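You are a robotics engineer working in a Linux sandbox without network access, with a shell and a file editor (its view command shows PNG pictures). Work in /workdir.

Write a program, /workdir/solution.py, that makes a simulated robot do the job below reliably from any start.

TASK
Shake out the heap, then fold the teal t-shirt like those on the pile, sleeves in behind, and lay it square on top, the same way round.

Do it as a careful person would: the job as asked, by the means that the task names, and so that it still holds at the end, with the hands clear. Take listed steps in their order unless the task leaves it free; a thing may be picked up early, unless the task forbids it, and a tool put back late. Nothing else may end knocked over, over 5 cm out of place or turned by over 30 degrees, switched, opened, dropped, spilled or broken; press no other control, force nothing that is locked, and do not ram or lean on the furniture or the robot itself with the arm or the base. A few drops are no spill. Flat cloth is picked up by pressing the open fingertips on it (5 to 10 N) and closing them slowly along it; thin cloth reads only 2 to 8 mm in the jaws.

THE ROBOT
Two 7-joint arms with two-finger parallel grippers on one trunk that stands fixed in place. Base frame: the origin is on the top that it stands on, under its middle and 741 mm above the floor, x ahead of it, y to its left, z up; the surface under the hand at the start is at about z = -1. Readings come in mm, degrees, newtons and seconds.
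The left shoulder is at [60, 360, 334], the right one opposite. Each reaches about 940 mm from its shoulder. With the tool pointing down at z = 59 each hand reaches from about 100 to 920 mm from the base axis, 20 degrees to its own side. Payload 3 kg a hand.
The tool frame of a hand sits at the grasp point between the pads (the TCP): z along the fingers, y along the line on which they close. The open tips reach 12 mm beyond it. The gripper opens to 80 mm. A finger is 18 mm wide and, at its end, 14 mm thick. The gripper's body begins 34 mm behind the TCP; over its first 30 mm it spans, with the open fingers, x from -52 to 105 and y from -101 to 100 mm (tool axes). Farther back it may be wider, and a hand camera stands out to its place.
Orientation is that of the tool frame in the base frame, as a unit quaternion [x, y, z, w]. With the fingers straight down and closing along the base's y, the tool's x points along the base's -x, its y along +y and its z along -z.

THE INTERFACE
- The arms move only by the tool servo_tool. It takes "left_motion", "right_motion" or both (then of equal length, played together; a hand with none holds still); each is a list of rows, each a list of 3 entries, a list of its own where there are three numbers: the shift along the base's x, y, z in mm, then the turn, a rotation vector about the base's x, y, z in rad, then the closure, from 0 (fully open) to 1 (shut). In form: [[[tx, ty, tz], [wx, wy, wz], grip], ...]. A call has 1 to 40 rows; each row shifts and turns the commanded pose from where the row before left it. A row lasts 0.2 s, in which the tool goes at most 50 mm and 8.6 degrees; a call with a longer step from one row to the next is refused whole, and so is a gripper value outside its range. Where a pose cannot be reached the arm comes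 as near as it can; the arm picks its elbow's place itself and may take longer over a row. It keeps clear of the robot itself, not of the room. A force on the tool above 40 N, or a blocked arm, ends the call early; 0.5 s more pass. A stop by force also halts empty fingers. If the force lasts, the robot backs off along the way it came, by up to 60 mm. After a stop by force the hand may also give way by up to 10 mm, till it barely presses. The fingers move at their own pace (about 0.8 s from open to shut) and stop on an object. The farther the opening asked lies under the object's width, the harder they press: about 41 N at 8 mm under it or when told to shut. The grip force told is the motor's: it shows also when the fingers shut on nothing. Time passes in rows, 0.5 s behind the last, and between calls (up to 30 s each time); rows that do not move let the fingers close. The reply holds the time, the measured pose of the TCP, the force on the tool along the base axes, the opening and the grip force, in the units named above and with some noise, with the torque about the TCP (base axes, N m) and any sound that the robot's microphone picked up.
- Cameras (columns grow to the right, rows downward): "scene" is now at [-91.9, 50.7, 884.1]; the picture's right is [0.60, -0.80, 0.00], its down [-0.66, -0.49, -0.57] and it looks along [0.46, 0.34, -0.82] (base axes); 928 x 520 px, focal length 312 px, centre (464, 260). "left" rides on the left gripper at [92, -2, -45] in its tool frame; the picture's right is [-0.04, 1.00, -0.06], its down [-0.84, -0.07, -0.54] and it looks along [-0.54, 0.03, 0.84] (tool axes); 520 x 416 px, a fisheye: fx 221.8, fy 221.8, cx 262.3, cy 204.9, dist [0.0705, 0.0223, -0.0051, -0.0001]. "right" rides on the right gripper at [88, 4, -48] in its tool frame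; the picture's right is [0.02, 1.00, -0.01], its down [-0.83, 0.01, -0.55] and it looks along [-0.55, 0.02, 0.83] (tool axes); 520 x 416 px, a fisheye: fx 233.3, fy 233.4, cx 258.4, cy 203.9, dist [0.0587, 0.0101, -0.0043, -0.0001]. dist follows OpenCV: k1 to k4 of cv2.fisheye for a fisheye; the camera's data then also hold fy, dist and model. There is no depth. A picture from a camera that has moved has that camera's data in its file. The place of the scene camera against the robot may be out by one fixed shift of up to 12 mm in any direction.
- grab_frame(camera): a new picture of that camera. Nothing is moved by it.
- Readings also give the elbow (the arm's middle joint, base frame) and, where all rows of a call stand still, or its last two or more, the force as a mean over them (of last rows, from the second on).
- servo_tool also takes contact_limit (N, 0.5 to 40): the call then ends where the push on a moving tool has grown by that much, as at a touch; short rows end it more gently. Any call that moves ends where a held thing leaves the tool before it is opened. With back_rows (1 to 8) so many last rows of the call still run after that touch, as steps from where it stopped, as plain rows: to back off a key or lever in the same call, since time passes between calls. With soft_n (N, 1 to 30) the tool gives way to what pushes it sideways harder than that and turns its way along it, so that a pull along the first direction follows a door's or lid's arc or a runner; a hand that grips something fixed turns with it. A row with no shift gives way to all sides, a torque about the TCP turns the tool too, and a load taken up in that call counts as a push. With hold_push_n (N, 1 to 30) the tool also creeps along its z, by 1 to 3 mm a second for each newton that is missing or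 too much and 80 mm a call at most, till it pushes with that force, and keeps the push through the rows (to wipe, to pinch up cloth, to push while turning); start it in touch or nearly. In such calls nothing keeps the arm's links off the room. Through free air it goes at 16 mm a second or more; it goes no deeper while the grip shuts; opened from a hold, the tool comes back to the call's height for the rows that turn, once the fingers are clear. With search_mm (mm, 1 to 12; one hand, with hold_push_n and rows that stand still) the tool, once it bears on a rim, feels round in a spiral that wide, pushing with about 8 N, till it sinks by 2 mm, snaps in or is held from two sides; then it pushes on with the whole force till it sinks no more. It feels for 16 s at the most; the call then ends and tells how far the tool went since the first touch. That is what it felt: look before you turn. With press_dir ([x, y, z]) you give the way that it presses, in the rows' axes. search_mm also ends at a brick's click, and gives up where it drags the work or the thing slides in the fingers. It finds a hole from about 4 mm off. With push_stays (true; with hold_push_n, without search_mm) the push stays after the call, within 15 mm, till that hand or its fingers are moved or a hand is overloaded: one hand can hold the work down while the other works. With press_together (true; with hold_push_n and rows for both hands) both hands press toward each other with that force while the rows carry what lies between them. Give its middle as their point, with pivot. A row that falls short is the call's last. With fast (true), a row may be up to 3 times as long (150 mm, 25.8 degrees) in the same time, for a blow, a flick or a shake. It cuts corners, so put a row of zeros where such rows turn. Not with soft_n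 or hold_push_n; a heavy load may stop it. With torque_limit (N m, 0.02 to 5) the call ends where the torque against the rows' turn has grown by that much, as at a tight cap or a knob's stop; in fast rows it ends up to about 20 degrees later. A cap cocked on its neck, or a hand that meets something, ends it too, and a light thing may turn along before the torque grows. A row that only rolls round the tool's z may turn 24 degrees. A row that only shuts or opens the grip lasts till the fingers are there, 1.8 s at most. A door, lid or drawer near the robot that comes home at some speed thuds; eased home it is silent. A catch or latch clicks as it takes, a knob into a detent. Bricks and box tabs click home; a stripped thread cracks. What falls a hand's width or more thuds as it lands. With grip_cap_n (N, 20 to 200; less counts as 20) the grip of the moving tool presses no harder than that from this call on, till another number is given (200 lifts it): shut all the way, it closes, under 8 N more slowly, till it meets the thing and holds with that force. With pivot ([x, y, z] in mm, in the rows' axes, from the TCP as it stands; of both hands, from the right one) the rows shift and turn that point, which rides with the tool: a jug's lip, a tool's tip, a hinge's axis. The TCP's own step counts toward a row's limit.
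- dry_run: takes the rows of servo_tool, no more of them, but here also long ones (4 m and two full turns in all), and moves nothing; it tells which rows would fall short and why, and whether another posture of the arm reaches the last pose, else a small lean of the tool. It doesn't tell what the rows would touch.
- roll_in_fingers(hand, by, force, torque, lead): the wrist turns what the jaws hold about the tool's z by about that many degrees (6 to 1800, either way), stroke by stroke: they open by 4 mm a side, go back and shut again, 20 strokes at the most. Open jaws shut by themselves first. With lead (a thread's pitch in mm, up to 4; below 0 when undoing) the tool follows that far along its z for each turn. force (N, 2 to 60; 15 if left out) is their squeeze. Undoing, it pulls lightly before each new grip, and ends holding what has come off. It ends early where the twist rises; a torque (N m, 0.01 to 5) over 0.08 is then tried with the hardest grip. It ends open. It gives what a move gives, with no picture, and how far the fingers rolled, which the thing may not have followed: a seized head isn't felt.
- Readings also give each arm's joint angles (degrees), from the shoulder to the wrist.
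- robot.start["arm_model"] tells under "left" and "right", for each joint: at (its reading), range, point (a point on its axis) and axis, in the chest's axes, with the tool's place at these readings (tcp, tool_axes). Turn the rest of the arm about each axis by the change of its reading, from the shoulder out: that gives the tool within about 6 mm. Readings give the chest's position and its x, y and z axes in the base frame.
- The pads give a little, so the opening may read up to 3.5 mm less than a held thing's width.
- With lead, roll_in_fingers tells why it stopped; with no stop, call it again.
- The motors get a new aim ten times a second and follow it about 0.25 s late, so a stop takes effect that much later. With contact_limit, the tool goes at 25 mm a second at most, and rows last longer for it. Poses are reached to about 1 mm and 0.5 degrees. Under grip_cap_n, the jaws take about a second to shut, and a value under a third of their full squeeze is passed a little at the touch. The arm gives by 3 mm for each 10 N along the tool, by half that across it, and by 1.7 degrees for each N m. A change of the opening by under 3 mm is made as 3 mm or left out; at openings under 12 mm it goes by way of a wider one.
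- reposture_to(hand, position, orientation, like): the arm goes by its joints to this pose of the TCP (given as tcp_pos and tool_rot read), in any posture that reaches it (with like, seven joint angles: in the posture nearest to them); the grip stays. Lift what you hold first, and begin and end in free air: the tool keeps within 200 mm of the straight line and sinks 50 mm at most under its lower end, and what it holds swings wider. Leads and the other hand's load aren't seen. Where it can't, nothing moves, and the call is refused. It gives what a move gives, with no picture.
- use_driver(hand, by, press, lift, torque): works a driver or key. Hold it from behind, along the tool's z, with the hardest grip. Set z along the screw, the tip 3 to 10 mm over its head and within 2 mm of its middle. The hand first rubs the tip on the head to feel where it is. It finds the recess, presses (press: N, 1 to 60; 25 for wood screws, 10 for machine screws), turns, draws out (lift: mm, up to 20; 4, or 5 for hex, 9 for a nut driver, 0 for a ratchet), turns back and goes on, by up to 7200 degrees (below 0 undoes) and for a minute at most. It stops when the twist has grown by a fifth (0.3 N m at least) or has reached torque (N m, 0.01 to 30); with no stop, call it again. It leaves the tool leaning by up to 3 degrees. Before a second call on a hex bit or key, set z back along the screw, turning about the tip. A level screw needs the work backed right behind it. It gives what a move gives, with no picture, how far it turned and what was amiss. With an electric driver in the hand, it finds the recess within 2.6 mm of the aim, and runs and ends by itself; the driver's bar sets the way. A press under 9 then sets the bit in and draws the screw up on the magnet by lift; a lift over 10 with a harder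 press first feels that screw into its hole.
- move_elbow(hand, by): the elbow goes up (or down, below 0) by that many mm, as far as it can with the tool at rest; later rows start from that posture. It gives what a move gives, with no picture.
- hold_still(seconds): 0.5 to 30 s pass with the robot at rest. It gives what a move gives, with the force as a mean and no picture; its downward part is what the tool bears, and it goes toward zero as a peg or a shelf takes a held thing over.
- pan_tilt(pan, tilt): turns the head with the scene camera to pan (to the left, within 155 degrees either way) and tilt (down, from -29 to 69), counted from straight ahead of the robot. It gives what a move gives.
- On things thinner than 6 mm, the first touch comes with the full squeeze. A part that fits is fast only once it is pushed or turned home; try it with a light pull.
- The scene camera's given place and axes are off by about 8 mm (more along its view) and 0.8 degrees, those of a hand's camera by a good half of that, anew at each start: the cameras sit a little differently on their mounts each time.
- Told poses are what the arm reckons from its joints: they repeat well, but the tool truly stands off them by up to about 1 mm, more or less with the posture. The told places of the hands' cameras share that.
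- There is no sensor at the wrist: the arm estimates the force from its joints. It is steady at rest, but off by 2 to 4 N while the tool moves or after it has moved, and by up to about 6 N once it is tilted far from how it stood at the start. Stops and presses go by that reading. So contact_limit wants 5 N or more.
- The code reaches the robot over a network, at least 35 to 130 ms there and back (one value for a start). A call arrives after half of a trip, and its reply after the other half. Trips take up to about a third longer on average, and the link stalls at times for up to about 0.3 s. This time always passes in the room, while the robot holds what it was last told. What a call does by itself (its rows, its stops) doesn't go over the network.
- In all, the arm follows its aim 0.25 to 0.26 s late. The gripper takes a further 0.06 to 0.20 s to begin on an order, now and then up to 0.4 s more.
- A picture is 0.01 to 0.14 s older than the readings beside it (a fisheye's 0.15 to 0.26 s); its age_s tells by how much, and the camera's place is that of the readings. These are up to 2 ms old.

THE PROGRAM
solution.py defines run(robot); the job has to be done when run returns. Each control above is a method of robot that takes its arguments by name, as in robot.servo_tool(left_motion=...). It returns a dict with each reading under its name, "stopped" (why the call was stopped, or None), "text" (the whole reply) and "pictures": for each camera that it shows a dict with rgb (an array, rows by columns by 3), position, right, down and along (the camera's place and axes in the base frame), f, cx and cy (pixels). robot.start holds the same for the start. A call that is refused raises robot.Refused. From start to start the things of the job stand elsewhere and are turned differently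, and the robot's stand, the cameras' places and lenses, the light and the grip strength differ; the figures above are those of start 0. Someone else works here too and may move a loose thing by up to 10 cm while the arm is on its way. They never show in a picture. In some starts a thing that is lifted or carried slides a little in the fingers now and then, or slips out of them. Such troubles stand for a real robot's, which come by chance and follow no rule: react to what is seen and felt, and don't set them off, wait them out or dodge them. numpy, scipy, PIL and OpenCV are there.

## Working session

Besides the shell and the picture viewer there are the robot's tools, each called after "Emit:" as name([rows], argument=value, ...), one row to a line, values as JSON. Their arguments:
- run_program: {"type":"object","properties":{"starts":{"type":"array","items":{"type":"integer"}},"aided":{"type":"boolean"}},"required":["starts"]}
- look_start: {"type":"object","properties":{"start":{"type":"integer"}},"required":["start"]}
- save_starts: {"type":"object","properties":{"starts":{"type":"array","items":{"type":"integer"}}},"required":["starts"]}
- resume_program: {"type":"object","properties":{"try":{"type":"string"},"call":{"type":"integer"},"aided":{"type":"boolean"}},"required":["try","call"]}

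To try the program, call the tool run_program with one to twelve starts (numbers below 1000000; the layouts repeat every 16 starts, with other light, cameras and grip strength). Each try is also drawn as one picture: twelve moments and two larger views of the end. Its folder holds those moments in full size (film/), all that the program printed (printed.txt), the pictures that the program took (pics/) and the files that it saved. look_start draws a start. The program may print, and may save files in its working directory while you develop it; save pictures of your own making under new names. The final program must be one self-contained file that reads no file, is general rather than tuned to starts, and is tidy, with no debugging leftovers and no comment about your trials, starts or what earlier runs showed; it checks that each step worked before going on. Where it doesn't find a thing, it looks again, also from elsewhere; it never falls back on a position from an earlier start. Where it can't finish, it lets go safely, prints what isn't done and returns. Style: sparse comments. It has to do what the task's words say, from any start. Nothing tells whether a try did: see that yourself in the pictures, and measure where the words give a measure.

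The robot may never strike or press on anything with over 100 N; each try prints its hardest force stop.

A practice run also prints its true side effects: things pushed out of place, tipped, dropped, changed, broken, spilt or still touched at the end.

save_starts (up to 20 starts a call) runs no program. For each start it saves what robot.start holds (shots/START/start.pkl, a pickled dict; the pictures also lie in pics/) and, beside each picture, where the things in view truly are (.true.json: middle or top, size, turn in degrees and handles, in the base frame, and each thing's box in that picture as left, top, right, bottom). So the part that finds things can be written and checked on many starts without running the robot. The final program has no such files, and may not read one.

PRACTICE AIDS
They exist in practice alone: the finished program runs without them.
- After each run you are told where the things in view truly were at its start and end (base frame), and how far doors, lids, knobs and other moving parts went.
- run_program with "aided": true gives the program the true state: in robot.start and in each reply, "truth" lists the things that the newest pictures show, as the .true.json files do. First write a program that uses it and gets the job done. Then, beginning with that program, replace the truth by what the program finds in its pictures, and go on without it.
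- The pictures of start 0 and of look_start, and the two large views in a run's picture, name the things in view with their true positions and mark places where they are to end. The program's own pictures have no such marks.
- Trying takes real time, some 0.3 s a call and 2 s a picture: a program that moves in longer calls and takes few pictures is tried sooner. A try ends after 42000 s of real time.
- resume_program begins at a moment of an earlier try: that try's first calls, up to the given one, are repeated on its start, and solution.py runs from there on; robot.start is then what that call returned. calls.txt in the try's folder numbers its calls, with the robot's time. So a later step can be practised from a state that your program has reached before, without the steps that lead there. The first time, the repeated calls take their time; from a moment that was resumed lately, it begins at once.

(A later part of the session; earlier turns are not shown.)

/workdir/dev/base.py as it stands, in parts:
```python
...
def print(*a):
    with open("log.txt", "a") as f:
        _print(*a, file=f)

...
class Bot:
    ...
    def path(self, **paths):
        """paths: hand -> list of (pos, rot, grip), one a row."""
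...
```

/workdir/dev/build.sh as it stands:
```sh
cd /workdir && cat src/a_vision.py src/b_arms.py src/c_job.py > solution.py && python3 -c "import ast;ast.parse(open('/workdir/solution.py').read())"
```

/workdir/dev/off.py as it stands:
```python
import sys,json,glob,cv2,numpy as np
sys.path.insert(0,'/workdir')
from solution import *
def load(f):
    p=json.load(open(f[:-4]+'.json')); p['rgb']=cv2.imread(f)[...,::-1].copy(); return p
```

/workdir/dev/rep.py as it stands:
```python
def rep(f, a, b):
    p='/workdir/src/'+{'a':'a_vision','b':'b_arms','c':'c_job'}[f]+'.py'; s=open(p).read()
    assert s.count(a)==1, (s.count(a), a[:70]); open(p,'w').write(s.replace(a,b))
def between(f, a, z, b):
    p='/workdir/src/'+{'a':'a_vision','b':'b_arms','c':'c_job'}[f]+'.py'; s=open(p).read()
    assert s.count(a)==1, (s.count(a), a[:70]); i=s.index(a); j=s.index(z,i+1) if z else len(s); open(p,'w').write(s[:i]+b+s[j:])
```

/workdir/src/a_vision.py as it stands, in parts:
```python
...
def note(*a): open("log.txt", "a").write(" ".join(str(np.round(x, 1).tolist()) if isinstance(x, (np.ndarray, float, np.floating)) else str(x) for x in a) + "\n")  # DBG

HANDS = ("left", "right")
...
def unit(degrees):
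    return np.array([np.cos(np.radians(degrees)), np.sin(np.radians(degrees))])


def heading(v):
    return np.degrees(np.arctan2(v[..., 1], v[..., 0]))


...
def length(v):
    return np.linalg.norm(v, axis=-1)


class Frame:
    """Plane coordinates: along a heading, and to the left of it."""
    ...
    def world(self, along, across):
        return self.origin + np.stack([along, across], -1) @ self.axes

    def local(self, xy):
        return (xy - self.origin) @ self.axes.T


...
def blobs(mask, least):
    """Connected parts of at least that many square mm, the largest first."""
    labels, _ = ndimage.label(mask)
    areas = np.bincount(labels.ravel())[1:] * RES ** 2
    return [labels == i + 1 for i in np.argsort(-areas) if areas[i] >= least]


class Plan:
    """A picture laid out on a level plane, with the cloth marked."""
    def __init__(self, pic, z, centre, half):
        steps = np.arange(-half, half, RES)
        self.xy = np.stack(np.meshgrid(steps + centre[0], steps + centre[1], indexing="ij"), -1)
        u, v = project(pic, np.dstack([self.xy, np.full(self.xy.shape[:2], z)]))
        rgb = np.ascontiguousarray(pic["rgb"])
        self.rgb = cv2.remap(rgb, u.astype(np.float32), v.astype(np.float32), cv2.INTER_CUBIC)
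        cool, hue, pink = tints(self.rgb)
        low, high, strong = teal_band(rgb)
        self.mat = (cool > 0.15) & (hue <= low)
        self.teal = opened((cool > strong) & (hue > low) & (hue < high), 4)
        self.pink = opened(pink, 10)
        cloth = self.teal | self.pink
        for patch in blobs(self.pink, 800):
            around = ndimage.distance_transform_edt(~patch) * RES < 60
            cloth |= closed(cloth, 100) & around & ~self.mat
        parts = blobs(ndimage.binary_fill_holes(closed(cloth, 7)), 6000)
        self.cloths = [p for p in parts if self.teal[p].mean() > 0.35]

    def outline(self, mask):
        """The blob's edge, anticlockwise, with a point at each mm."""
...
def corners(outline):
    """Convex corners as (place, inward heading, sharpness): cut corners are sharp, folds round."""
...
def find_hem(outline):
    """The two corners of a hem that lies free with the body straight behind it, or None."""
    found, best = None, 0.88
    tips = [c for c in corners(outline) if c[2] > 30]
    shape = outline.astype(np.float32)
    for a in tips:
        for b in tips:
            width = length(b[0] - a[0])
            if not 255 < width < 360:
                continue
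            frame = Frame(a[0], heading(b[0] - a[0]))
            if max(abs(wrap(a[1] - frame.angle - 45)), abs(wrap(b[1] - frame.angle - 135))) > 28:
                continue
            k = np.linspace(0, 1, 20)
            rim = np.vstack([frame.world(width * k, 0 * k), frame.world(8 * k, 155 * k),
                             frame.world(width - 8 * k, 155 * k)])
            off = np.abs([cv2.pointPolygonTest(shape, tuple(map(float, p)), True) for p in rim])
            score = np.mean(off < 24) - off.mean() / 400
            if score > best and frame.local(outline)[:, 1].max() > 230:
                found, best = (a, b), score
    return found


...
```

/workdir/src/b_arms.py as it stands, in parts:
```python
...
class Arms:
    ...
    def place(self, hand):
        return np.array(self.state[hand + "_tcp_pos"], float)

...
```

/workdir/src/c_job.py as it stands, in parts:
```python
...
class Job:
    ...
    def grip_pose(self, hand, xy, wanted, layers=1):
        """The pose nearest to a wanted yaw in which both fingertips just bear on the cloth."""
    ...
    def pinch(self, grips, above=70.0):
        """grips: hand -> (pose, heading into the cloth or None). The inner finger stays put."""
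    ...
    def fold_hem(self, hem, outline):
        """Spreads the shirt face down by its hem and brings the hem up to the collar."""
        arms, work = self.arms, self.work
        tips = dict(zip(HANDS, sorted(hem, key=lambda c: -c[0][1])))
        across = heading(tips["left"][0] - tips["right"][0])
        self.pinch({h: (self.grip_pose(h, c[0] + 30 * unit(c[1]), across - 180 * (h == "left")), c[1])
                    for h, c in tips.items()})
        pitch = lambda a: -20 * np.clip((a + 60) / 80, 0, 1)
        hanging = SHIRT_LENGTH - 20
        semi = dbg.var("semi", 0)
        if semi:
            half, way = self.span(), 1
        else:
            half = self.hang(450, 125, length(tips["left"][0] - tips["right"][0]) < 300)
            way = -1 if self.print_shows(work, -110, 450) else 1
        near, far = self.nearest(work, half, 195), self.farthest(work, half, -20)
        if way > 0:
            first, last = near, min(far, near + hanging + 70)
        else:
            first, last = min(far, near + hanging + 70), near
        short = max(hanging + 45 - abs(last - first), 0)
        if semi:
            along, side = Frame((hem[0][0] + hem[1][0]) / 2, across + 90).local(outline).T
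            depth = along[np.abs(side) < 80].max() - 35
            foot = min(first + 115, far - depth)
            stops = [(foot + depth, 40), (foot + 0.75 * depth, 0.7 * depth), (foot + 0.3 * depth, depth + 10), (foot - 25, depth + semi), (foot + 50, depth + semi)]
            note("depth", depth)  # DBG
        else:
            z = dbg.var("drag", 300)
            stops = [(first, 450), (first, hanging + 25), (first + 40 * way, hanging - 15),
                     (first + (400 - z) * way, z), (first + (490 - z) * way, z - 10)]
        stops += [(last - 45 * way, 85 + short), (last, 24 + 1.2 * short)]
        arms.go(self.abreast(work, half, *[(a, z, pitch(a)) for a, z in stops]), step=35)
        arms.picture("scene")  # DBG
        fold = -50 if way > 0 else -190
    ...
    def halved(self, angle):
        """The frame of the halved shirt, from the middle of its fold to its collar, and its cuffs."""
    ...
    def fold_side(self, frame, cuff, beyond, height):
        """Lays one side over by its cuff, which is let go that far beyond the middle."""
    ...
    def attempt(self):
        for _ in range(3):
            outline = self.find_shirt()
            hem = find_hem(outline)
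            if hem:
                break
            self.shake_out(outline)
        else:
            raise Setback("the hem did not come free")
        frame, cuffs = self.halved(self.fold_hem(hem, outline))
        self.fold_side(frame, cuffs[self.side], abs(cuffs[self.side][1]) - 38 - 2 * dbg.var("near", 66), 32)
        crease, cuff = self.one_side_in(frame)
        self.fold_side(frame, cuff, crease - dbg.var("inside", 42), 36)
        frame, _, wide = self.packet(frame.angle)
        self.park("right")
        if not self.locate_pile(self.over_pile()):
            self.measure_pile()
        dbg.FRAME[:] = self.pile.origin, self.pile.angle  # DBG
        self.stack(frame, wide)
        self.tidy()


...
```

View /tmp/b.png

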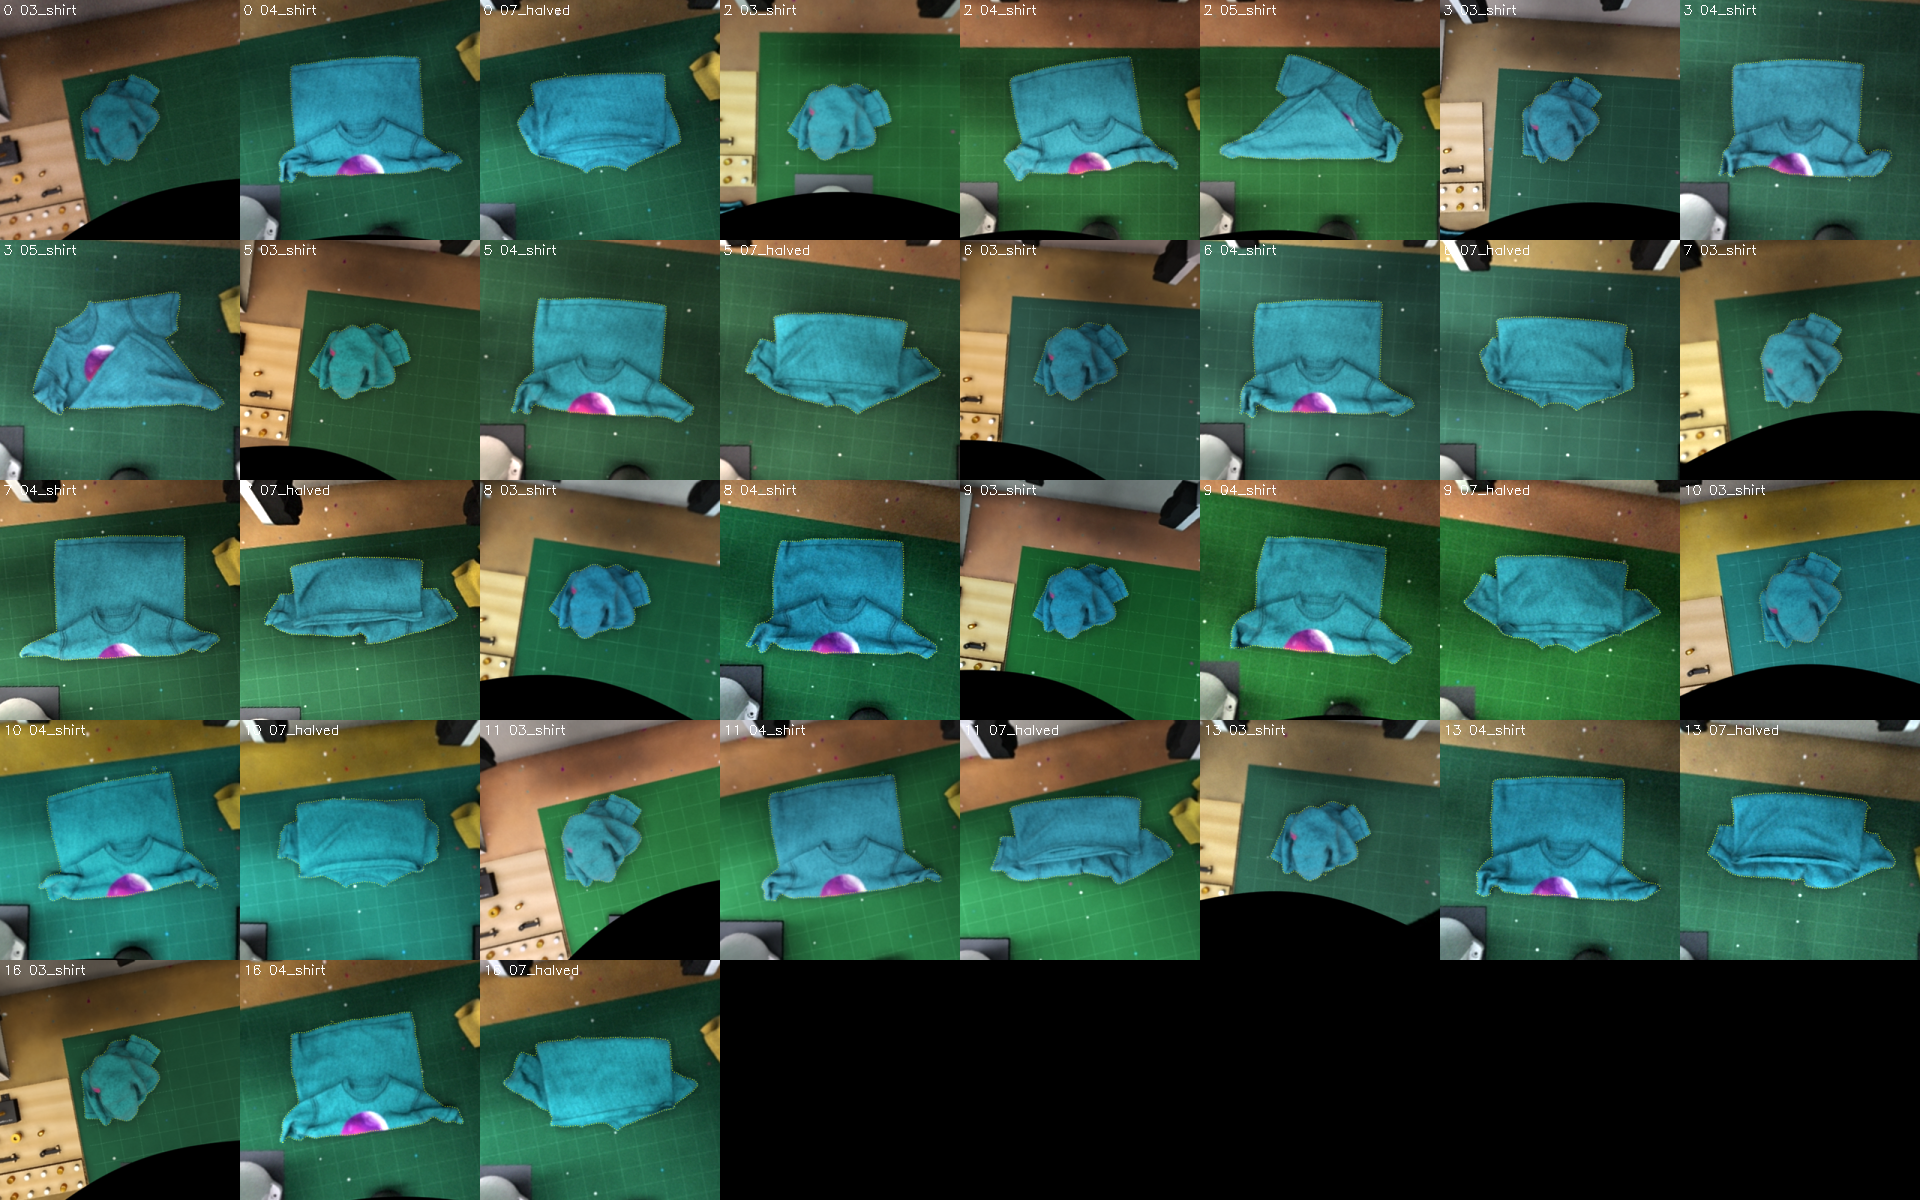

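View /tmp/a.png

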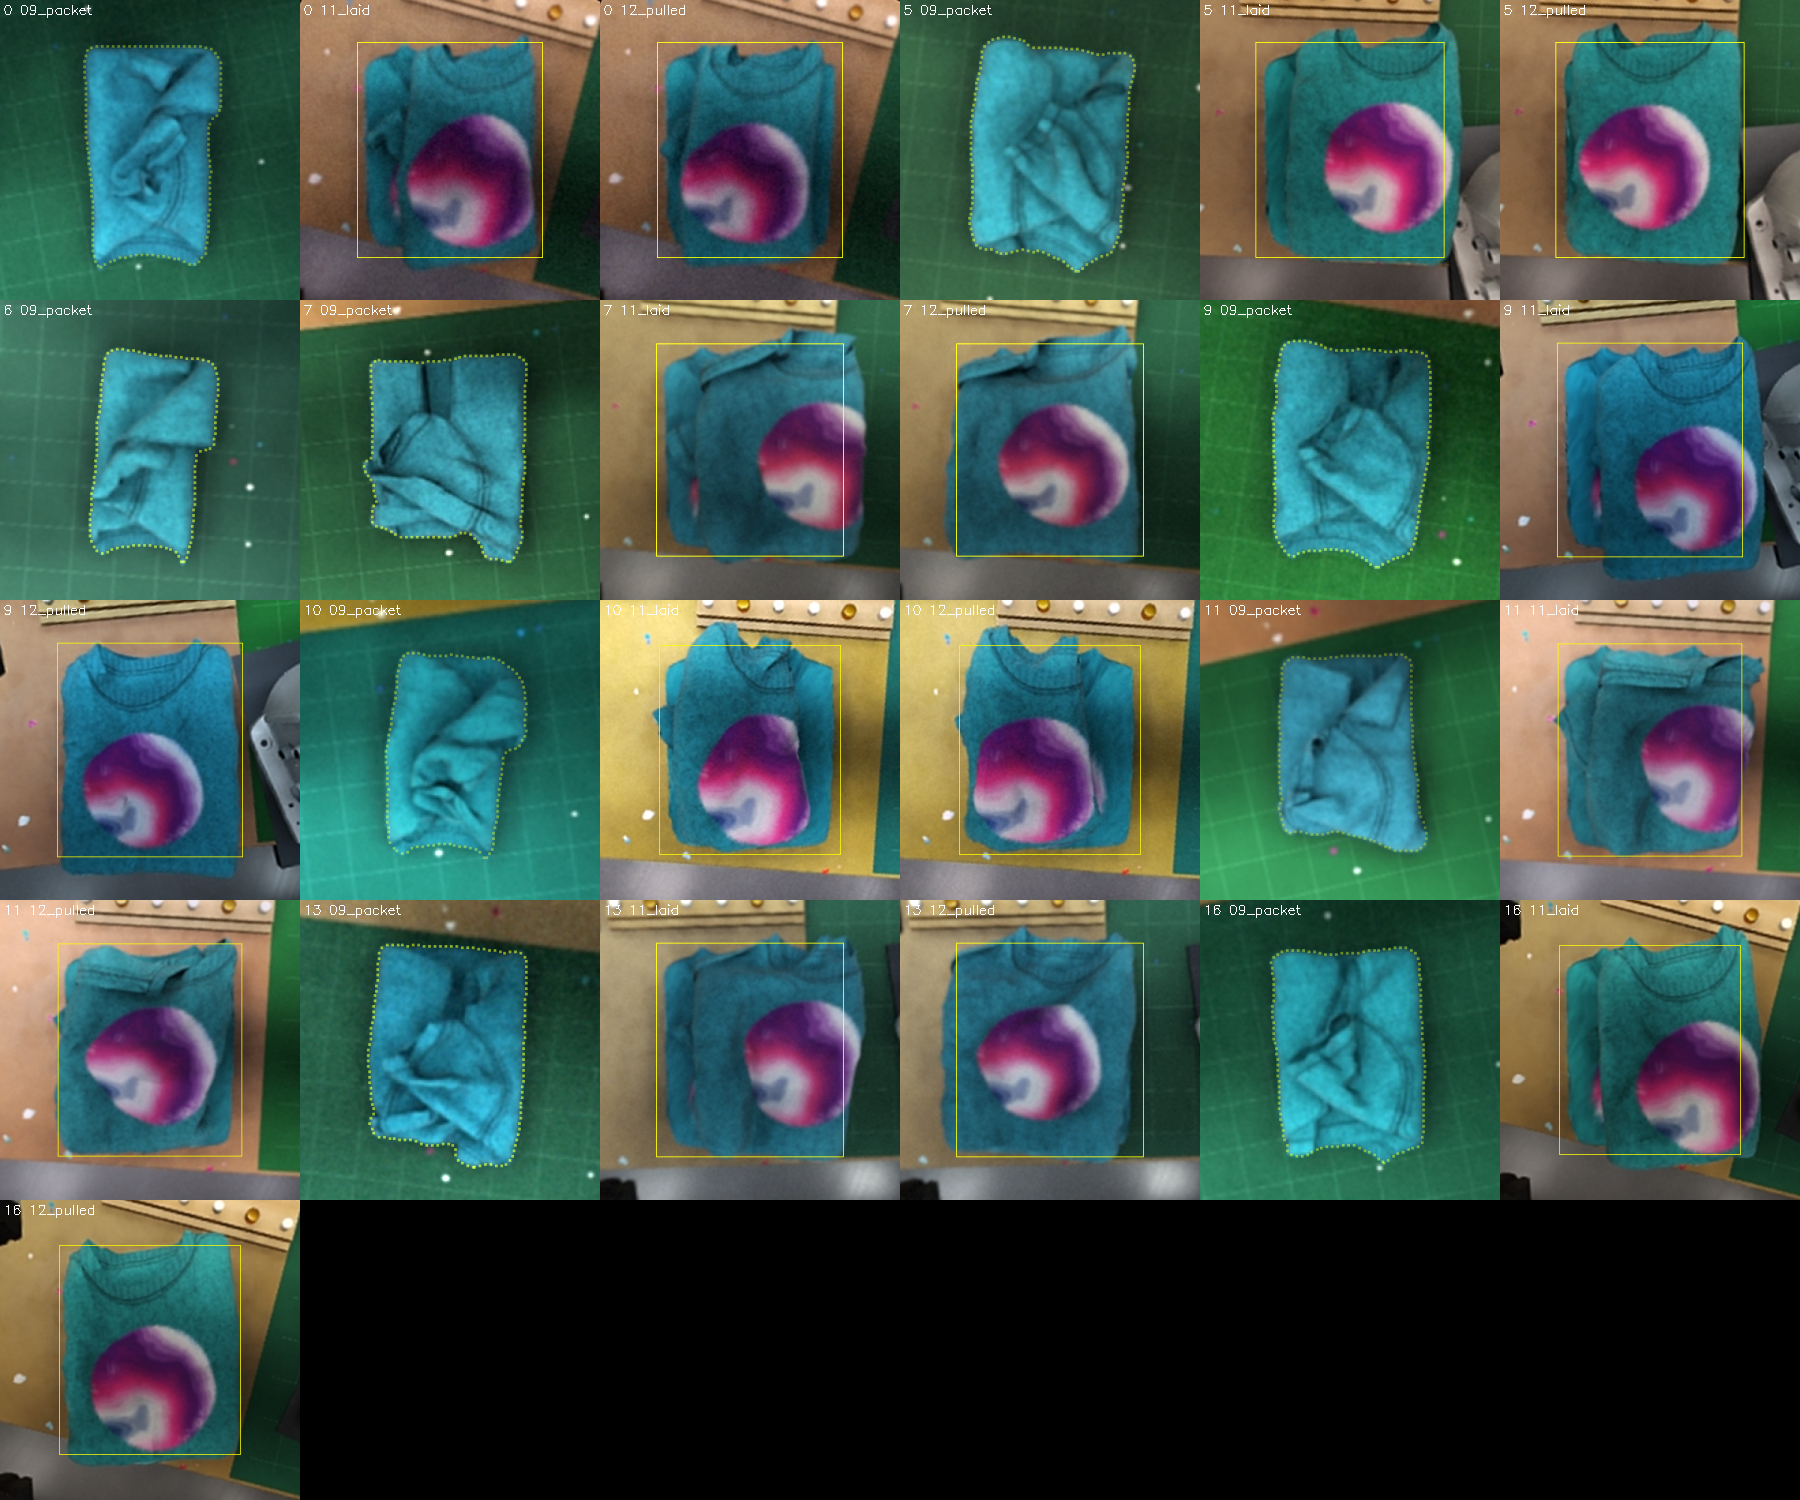

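```bash
cd /workdir && grep -A12 "own (4" runs/057_start8/log.txt | cut -c1-200 | head -8; cd dev; python3 - <<'E'
from off import *
import re
for d in sorted(glob.glob('/workdir/runs/05[67]*')):
    fs=sorted(glob.glob(d+'/pics/*right.png'))
    if len(fs)<4: continue
    z=float(re.search(r'survey (\S+) wall',open(d+'/log.txt').read())[1])
    pl=Plan(load(fs[3]),z+4,(400,100),560)
    o=pl.outline(pl.cloths[0])
    print(d[-11:],find_hem(o) is not None,[(c[0].round().astype(int).tolist(),round(c[1]),round(c[2])) for c in corners(o) if c[0][0]>400], round(np.median(o[(abs(o[:,1]-40)<70)&(o[:,0]<330),0])))
E
cd ..; for s in 0 5 7 9 11 13 16; do echo "== $s"; grep -E "^(depth|collar|neck|halved|crease|packet|print)" runs/057_start$s/log.txt | tr '\n' ';' | cut -c1-420; echo; grep -o "open 0.[0-9]*" runs/057_start$s/log.txt | sort | tail -1; grep "truth" runs/057_start$s/log.txt | tail -3 | head -2; done
```

```text
   truth corners (189,265,-5)(197,-163,5)(463,-79,1)(466,216,2) top 31 own (466,216,2)(463,-79,1)(203,-147,-7)(232,266,16) neck (320,65,-2) open 0.62
corners [215.2, 283.0] [442.2, -68.2]
  .travel<shake_out t=96/719 l[364, 424, 312] g46.1 f[-1, 0, 0] q[-6, -44, -6, 160, -5, 63, 4] 
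  .travel<pinch t=99/721 r[442, -69, 157] g43.9 f[2, 0, 0] q[33, 6, 4, 141, -1, 33, -40] 
  .pinch<shake_out t=102/750 r[424, -63, 8] g4.0 f[1, 0, 1] q[39, 28, 0, 140, 0, 12, -39] 
  .shake_out<attempt t=104/782 r[455, -89, 52] g4.0 f[0, -2, 1] q[-21, 34, 46, 139, 1, 22, -104] 
  .travel<pinch t=106/804 l[215, 283, 160] g43.2 f[-1, 1, 0] q[15, -20, 7, 169, 8, 72, 4] 
  .pinch<shake_out t=110/841 l[216, 283, 10] g0.0 f[-2, 1, 0] q[14, 15, 7, 168, 7, 32, 2] 
/056_start1 True [([489, -98], 143, 52), ([432, 191], -130, 55)] 192
/056_start2 True [([457, -72], 131, 47), ([452, 233], -136, 34)] 188
/056_start4 True [([457, -91], 135, 51), ([464, 213], -140, 55)] 191
/056_start5 True [([464, -91], 131, 54), ([476, 224], -142, 55)] 191
/057_start0 True [([477, -86], 139, 50), ([455, 232], -132, 51)] 187
057_start10 True [([487, -90], 144, 48), ([502, -51], 175, 55), ([423, 216], -126, 46)] 179
057_start11 True [([521, -2], 143, 47), ([474, 304], -136, 34)] 233
057_start13 True [([478, -76], 140, 55), ([475, 245], -135, 42)] 183
057_start16 True [([505, -60], 144, 55), ([485, 139], -171, 45), ([449, 239], -130, 55)] 209
/057_start2 False [([480, -76], 142, 45), ([428, 219], -128, 22)] 193
/057_start3 False [([447, -75], 130, 55), ([446, 245], -137, 23)] 168
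/057_start5 True [([462, -91], 130, 51), ([480, 223], -145, 50)] 192
/057_start6 True [([464, -85], 135, 45), ([459, 222], -143, 44)] 189
/057_start7 True [([525, -44], 137, 37), ([516, 274], -134, 51)] 228
/057_start8 False [([458, -86], 132, 50), ([462, 217], -146, 42)] 183
/057_start9 True [([443, -106], 127, 55), ([468, 191], -144, 52)] 184
== 0
collar -260 [-247.8, -256.3];neck [59.8, -36.1];halved [483.1, 44.6] 182.0 long 235.0 body 336.1 [171.5, 193.6] [133.7, -207.6];crease 58.3;packet [366.8, 31.4] 179.1 233.5 135.0;print 22.1 pull 8.1;print [8.7, -2.6];

open 0.85
   truth corners (-105,59,53)(-96,-63,54)(115,-67,42)(106,38,40) top 76 own (10,-4,56)(38,-26,50)(9,83,42)(-3,-26,51) neck (99,-18,41) open 0.20
   piletruth corners (-105,65,23)(-107,-72,20)(93,-99,35)(97,85,36) top 40
== 5
depth 245.4;collar -260 [-244.9, -238.4];neck [56.8, -19.8];halved [493.5, 19.1] 176.4 long 231.2 body 334.8 [131.1, 244.3] [154.8, -240.3];crease 68.7;packet [375.8, 17.2] 174.8 230.5 171.2;print 40.1 pull 26.1;print [28.6, -0.7];

open 0.86
   truth corners (-89,81,40)(-103,-76,47)(112,-87,36)(113,70,36) top 71 own (69,51,41)(79,-26,48)(12,49,26)(17,-49,54) neck (114,-6,39) open 0.25
   piletruth corners (-111,67,22)(-112,-71,21)(89,-92,13)(92,89,14) top 34
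== 7
depth 262.6;collar -260 [-175.7, -178.9];neck [31.9, -53.3];halved [527.0, 131.4] 179.6 long 199.5 body 331.0 [143.6, 259.2] [161.3, -222.7];crease 75.3;packet [425.1, 129.5] 180.8 201.1 167.5;print 71.9 pull 57.9;print [28.8, -16.6];

open 0.77
   truth corners (-96,92,53)(-98,-84,49)(128,-73,47)(84,90,51) top 78 own (62,40,51)(34,-10,51)(24,78,35)(34,-13,53) neck (118,-19,39) open 0.26
   piletruth corners (-108,68,25)(-109,-69,22)(92,-92,15)(95,92,33) top 36
== 9
depth 240.2;collar -260 [-236.7, -243.9];neck [46.1, -37.8];halved [483.2, 38.7] 176.9 long 224.5 body 330.6 [125.0, 249.0] [125.2, -241.4];crease 58.9;packet [369.9, 37.6] 176.1 227.6 169.5;print 49.5 pull 35.5;print [1.9, 5.1];

open 0.83
   truth corners (-117,-81,53)(101,-76,50)(79,85,48)(-113,83,52) top 74 own (56,65,48)(59,-4,50)(11,60,34)(7,-50,48) neck (99,4,43) open 0.26
   piletruth corners (-107,-67,26)(96,-93,35)(98,91,37)(-105,68,27) top 40
== 11
depth 243.0;collar -260 [-191.2, -186.4];neck [89.3, -84.8];halved [508.1, 106.8] 184.1 long 191.9 body 327.5 [154.4, 233.7] [162.2, -221.7];crease 69.4;packet [406.1, 102.1] 182.1 201.0 147.7;print 52.2 pull 38.2;print [27.3, -8.1];

open 0.72
   truth corners (-92,-48,42)(99,-87,33)(88,60,55)(-90,85,47) top 76 own (57,35,56)(30,-13,44)(36,79,31)(28,-10,45) neck (81,-50,39) open 0.21
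   piletruth corners (-113,67,22)(-114,-71,21)(89,-93,26)(88,92,11) top 31
== 13
depth 264.4;collar -260 [-221.3, -220.6];neck [67.8, -84.2];halved [504.8, 32.9] 175.4 long 217.7 body 347.5 [154.5, 250.6] [164.9, -217.4];crease 67.1;packet [394.3, 30.2] 176.7 224.7 168.3;print 55.8 pull 41.8;print [32.6, 4.9];

open 0.79
   truth corners (-110,-61,41)(106,-83,39)(93,95,44)(-99,95,56) top 79 own (65,67,48)(50,-41,61)(10,61,36)(46,-14,42) neck (110,-15,44) open 0.26
   piletruth corners (-114,-70,23)(88,-92,31)(90,93,32)(-115,68,25) top 36
== 16
collar -260 [-243.0, -236.7];neck [49.8, -37.2];halved [476.8, 94.0] 181.6 long 217.1 body 379.6 [122.9, 250.2] [105.4, -233.4];crease 66.0;packet [370.5, 78.8] 182.4 220.4 161.2;print 50.9 pull 36.9;print [5.5, -5.9];

open 0.85
   truth corners (-107,72,55)(-101,-77,51)(115,-70,55)(97,84,53) top 81 own (93,60,51)(49,-14,62)(21,56,38)(-6,-48,47) neck (102,13,46) open 0.25
   piletruth corners (-108,69,28)(-110,-69,24)(94,-89,34)(94,93,35) top 39
```

```bash
cd /workdir/dev; python3 - <<'E'
from off import *
import re
d='/workdir/runs/057_start8'
fs=sorted(glob.glob(d+'/pics/*right.png'))
pl=Plan(load(fs[3]),-4,(400,100),560)
o=pl.outline(pl.cloths[0])
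a,b=[c for c in corners(o) if c[0][0]>400]
frame=Frame(a[0],heading(b[0]-a[0])); width=length(b[0]-a[0]); k=np.linspace(0,1,20)
rim = np.vstack([frame.world(width * k, 0 * k), frame.world(8 * k, 155 * k), frame.world(width - 8 * k, 155 * k)])
print(width,np.round([cv2.pointPolygonTest(o.astype(np.float32), tuple(map(float, p)), True) for p in rim]))
E
cd ..; python3 - <<'E'
import cv2,glob,numpy as np
ims=[]
for s in (5,7,9,11,13,16):
    f=sorted(glob.glob(f'/workdir/runs/057_start{s}/dbg_*collar.png'))[0]; a=cv2.imread(f)[10:230,20:420]
    f=sorted(glob.glob(f'/workdir/runs/057_start{s}/dbg_*halved.png'))[0]; b=cv2.imread(f)[90:310]
    ims.append(cv2.resize(np.vstack([a,b]),None,fx=1.5,fy=1.5,interpolation=cv2.INTER_CUBIC))
cv2.imwrite('/tmp/a.png',np.vstack([np.hstack(ims[:3]),np.hstack(ims[3:])]))
E
```

```text
302.5752996667089 [-0.  5.  6.  7.  7.  8.  8.  8.  9. 10.  9.  8.  7.  8.  7.  6.  2.  1.
  1. -0. -0.  2.  3.  5.  5.  6.  6.  7.  7.  8. 10.  9. 10. 10. 11. 11.
 11. 11. 10. 10. -0.  5.  7. 10. 12. 14. 15. 17. 19. 20. 22. 24. 25. 26.
 26. 25. 25. 27. 27. 26.]
```

View /tmp/a.png

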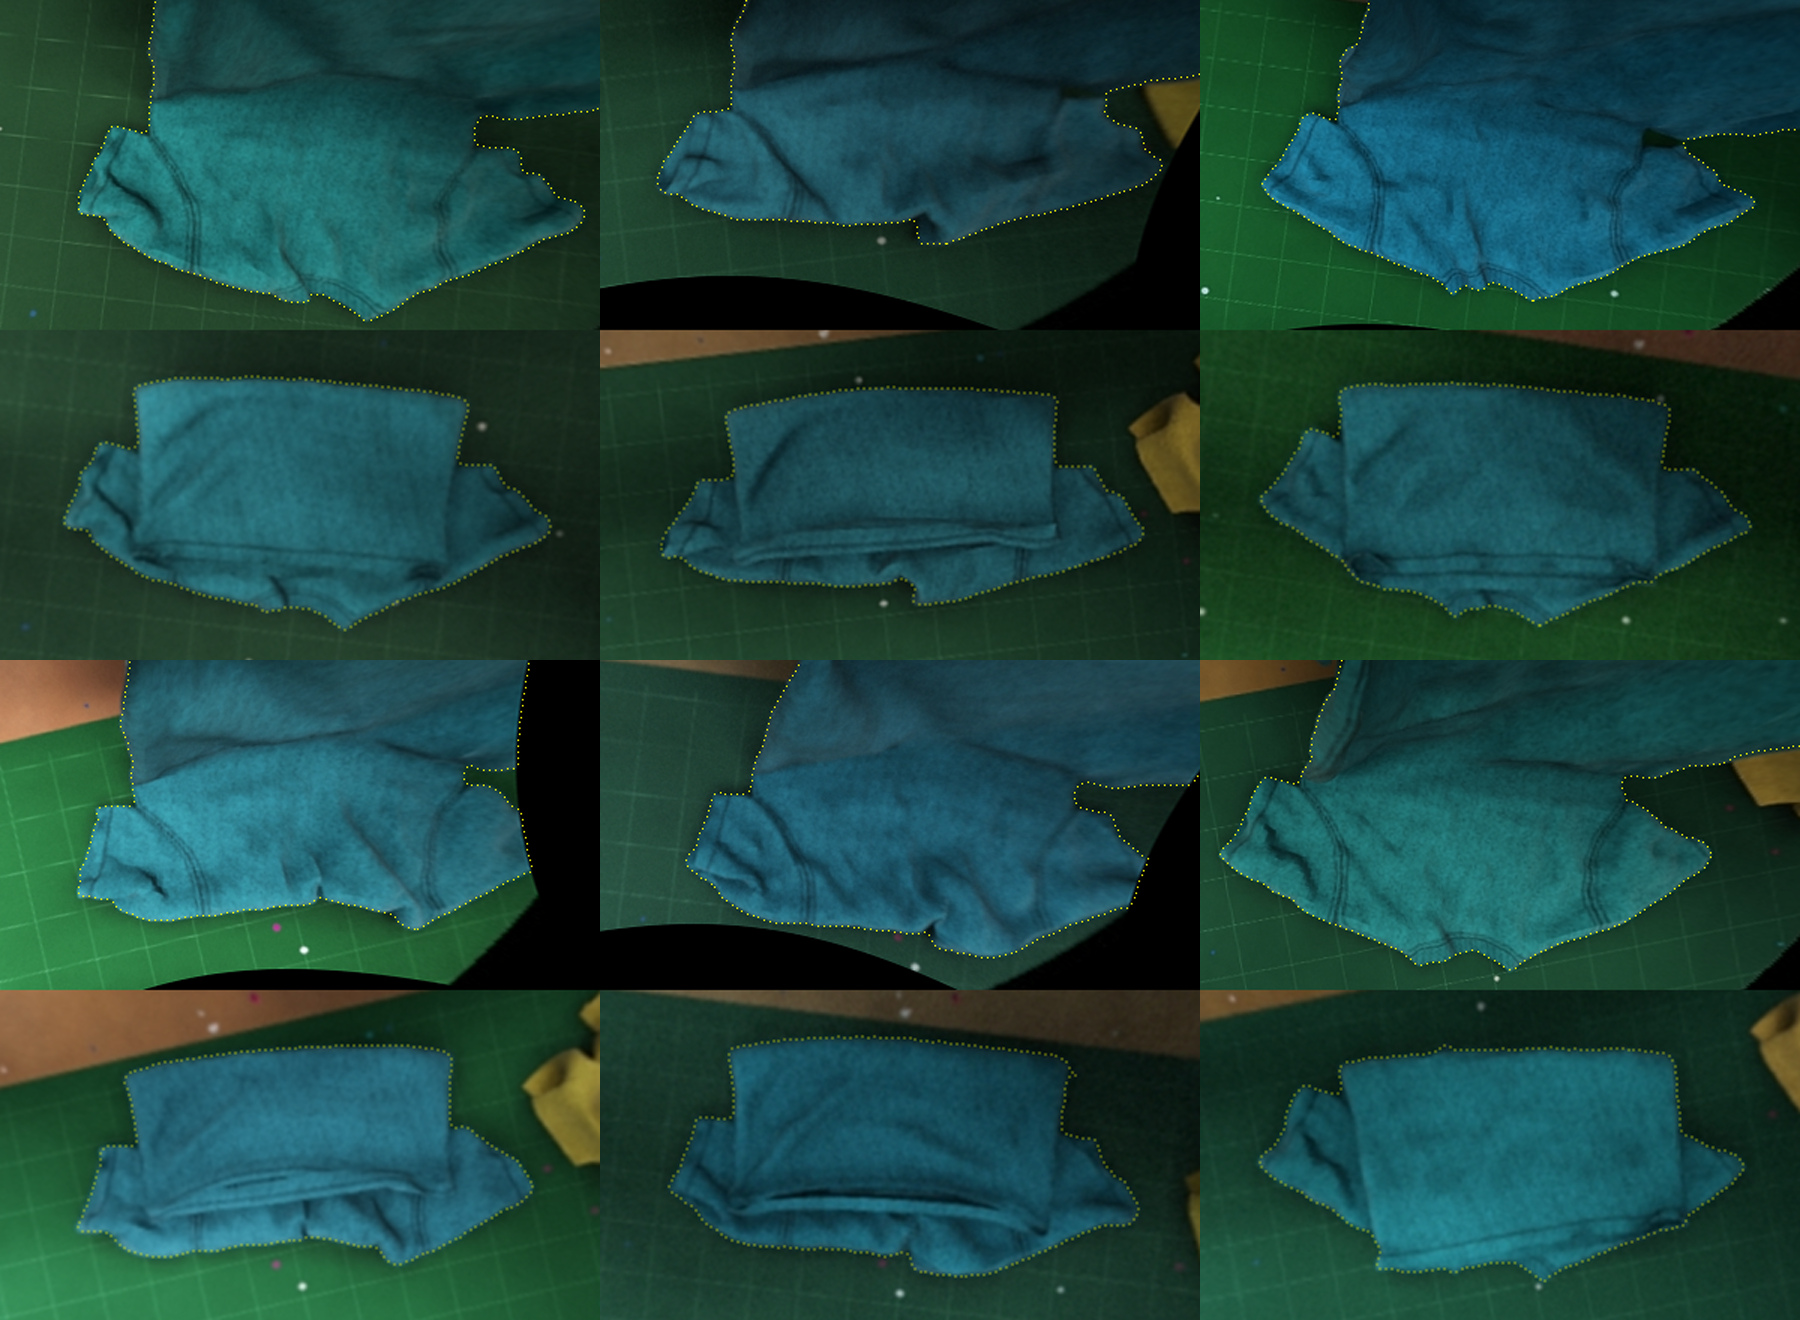

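```bash
cd /workdir; python3 - <<'E'
import re,glob,numpy as np
for d in sorted(glob.glob('runs/05[67]*')):
    L=open(d+'/log.txt').read().split('\n')
    i=[k for k,l in enumerate(L) if 'pinch<fold_hem' in l]
    if not i: continue
    own=lambda l: np.array(re.findall(r'-?\d+',l.split('own')[1])[:6],int).reshape(2,3)
    pos=lambda l: np.array([re.search(h+r'\[(.*?)\]',l)[1].split(',') for h in (' l',' r')],int)
    t=[l for l in L[:i[0]] if l.startswith('   truth')][-1]
    j=[k for k,l in enumerate(L) if l.startswith('collar')][0]
    t2=[l for l in L[:j] if l.startswith('   truth')][-1]; m=[l for l in L[:j] if l.startswith('  .')][-1]
    j=[k for k,l in enumerate(L) if l.startswith('halved')][0]
    t3=[l for l in L[:j] if l.startswith('   truth')][-1]; m3=[l for l in L[:j] if l.startswith('  .fold_hem')][-3]
    print(d[5:],(own(t)-pos(L[i[0]]))[:,:2].tolist(),re.findall(r' g(\S+)',L[i[0]]),(own(t2)-pos(m)).tolist(),(own(t3)-pos(m3))[:,:2].tolist())
E
```

```text
056_start1 [[37, 26], [43, -11]] ['3.2', '3.2'] [[-13, 12, 2], [-12, -8, -4]] [[-39, 17], [-33, -16]]
056_start4 [[50, 20], [46, -27]] ['4.5', '5.8'] [[-10, 15, -18], [-23, -15, -12]] [[0, 7], [4, -20]]
056_start5 [[33, 14], [30, -19]] ['3.0', '2.9'] [[-20, 3, -5], [-15, -8, -6]] [[-28, 14], [-29, -8]]
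057_start0 [[36, 23], [38, -12]] ['3.4', '3.4'] [[-21, 3, -4], [-18, -2, -5]] [[-22, 17], [-28, -7]]
057_start10 [[40, 31], [51, -12]] ['3.4', '3.2'] [[-26, 8, -13], [-19, -12, -16]] [[-26, 17], [-19, -8]]
057_start11 [[40, 16], [48, -26]] ['3.3', '3.4'] [[-16, -1, -10], [-23, -16, -13]] [[-11, 12], [-3, -21]]
057_start13 [[32, 17], [34, -15]] ['3.0', '3.5'] [[-17, 3, -2], [-17, 1, 0]] [[-13, 18], [-23, -9]]
057_start16 [[38, 20], [42, -14]] ['3.8', '2.7'] [[-17, 8, -7], [-14, -11, -1]] [[-50, 15], [-23, -16]]
057_start5 [[33, 12], [28, -21]] ['2.9', '3.0'] [[-15, 2, -1], [-15, -3, -6]] [[-21, 14], [-27, -9]]
057_start6 [[45, 20], [43, -23]] ['3.1', '3.4'] [[-19, 17, -13], [-25, -11, -15]] [[-9, 12], [-14, -8]]
057_start7 [[42, 12], [42, -24]] ['3.6', '3.6'] [[-17, 0, -10], [-22, -15, -11]] [[-8, 15], [4, -20]]
057_start9 [[42, 16], [34, -18]] ['3.2', '3.0'] [[-18, 12, -9], [-13, -1, -4]] [[-25, 12], [-24, -7]]
```

```bash
cd /workdir && cat > /tmp/p.py <<'E'
import sys; sys.path.insert(0,'/workdir/dev')
from rep import *
rep('a','if c[2] > 30]','if c[2] > 10]')
rep('a','np.mean(off < 24)','np.mean(off < 30)')
rep('a','''        cloth = self.teal | self.pink
''','''        cloth = np.any([self.pink] + blobs(self.teal, 300), 0)
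''')
rep('c','''        self.pinch({h: (self.grip_pose(h, c[0] + 30 * unit(c[1]), across - 180 * (h == "left")), c[1])
                    for h, c in tips.items()})
''','''        skew, deep, inset = dbg.var("hem", [90, 11, 18])
        self.pinch({h: (self.grip_pose(h, Frame(c[0], across + 90).world(deep, s * inset), across - 90 - s * skew), c[1])
                    for (h, c), s in zip(tips.items(), (1, -1))})
''')
between('c','            foot = min(first + 115','            note("depth"','''            here = np.mean([work.local(arms.place(h)[:2])[0] for h in HANDS])
            foot = here + 20 - 0.85 * depth
            stops = [(here + 10, 40), (foot, depth), (foot + 5, semi), (foot + 80, semi - 10)]
            last = far
            short = max(foot + 80 + semi - 70 - last, 0)
''')
rep('c','''        self.fold_side(frame, cuffs[self.side], abs''','''        if dbg.var("stop", "") == "halved": return  # DBG
        self.fold_side(frame, cuffs[self.side], abs''')
E
python3 /tmp/p.py; echo '{"stop": ["halved"], "semi": [325, 345, 365], "hem": [[90,11,18],[45,12,12]]}' > dev/vars.json; bash dev/build.sh
```

```text
(no output)
```

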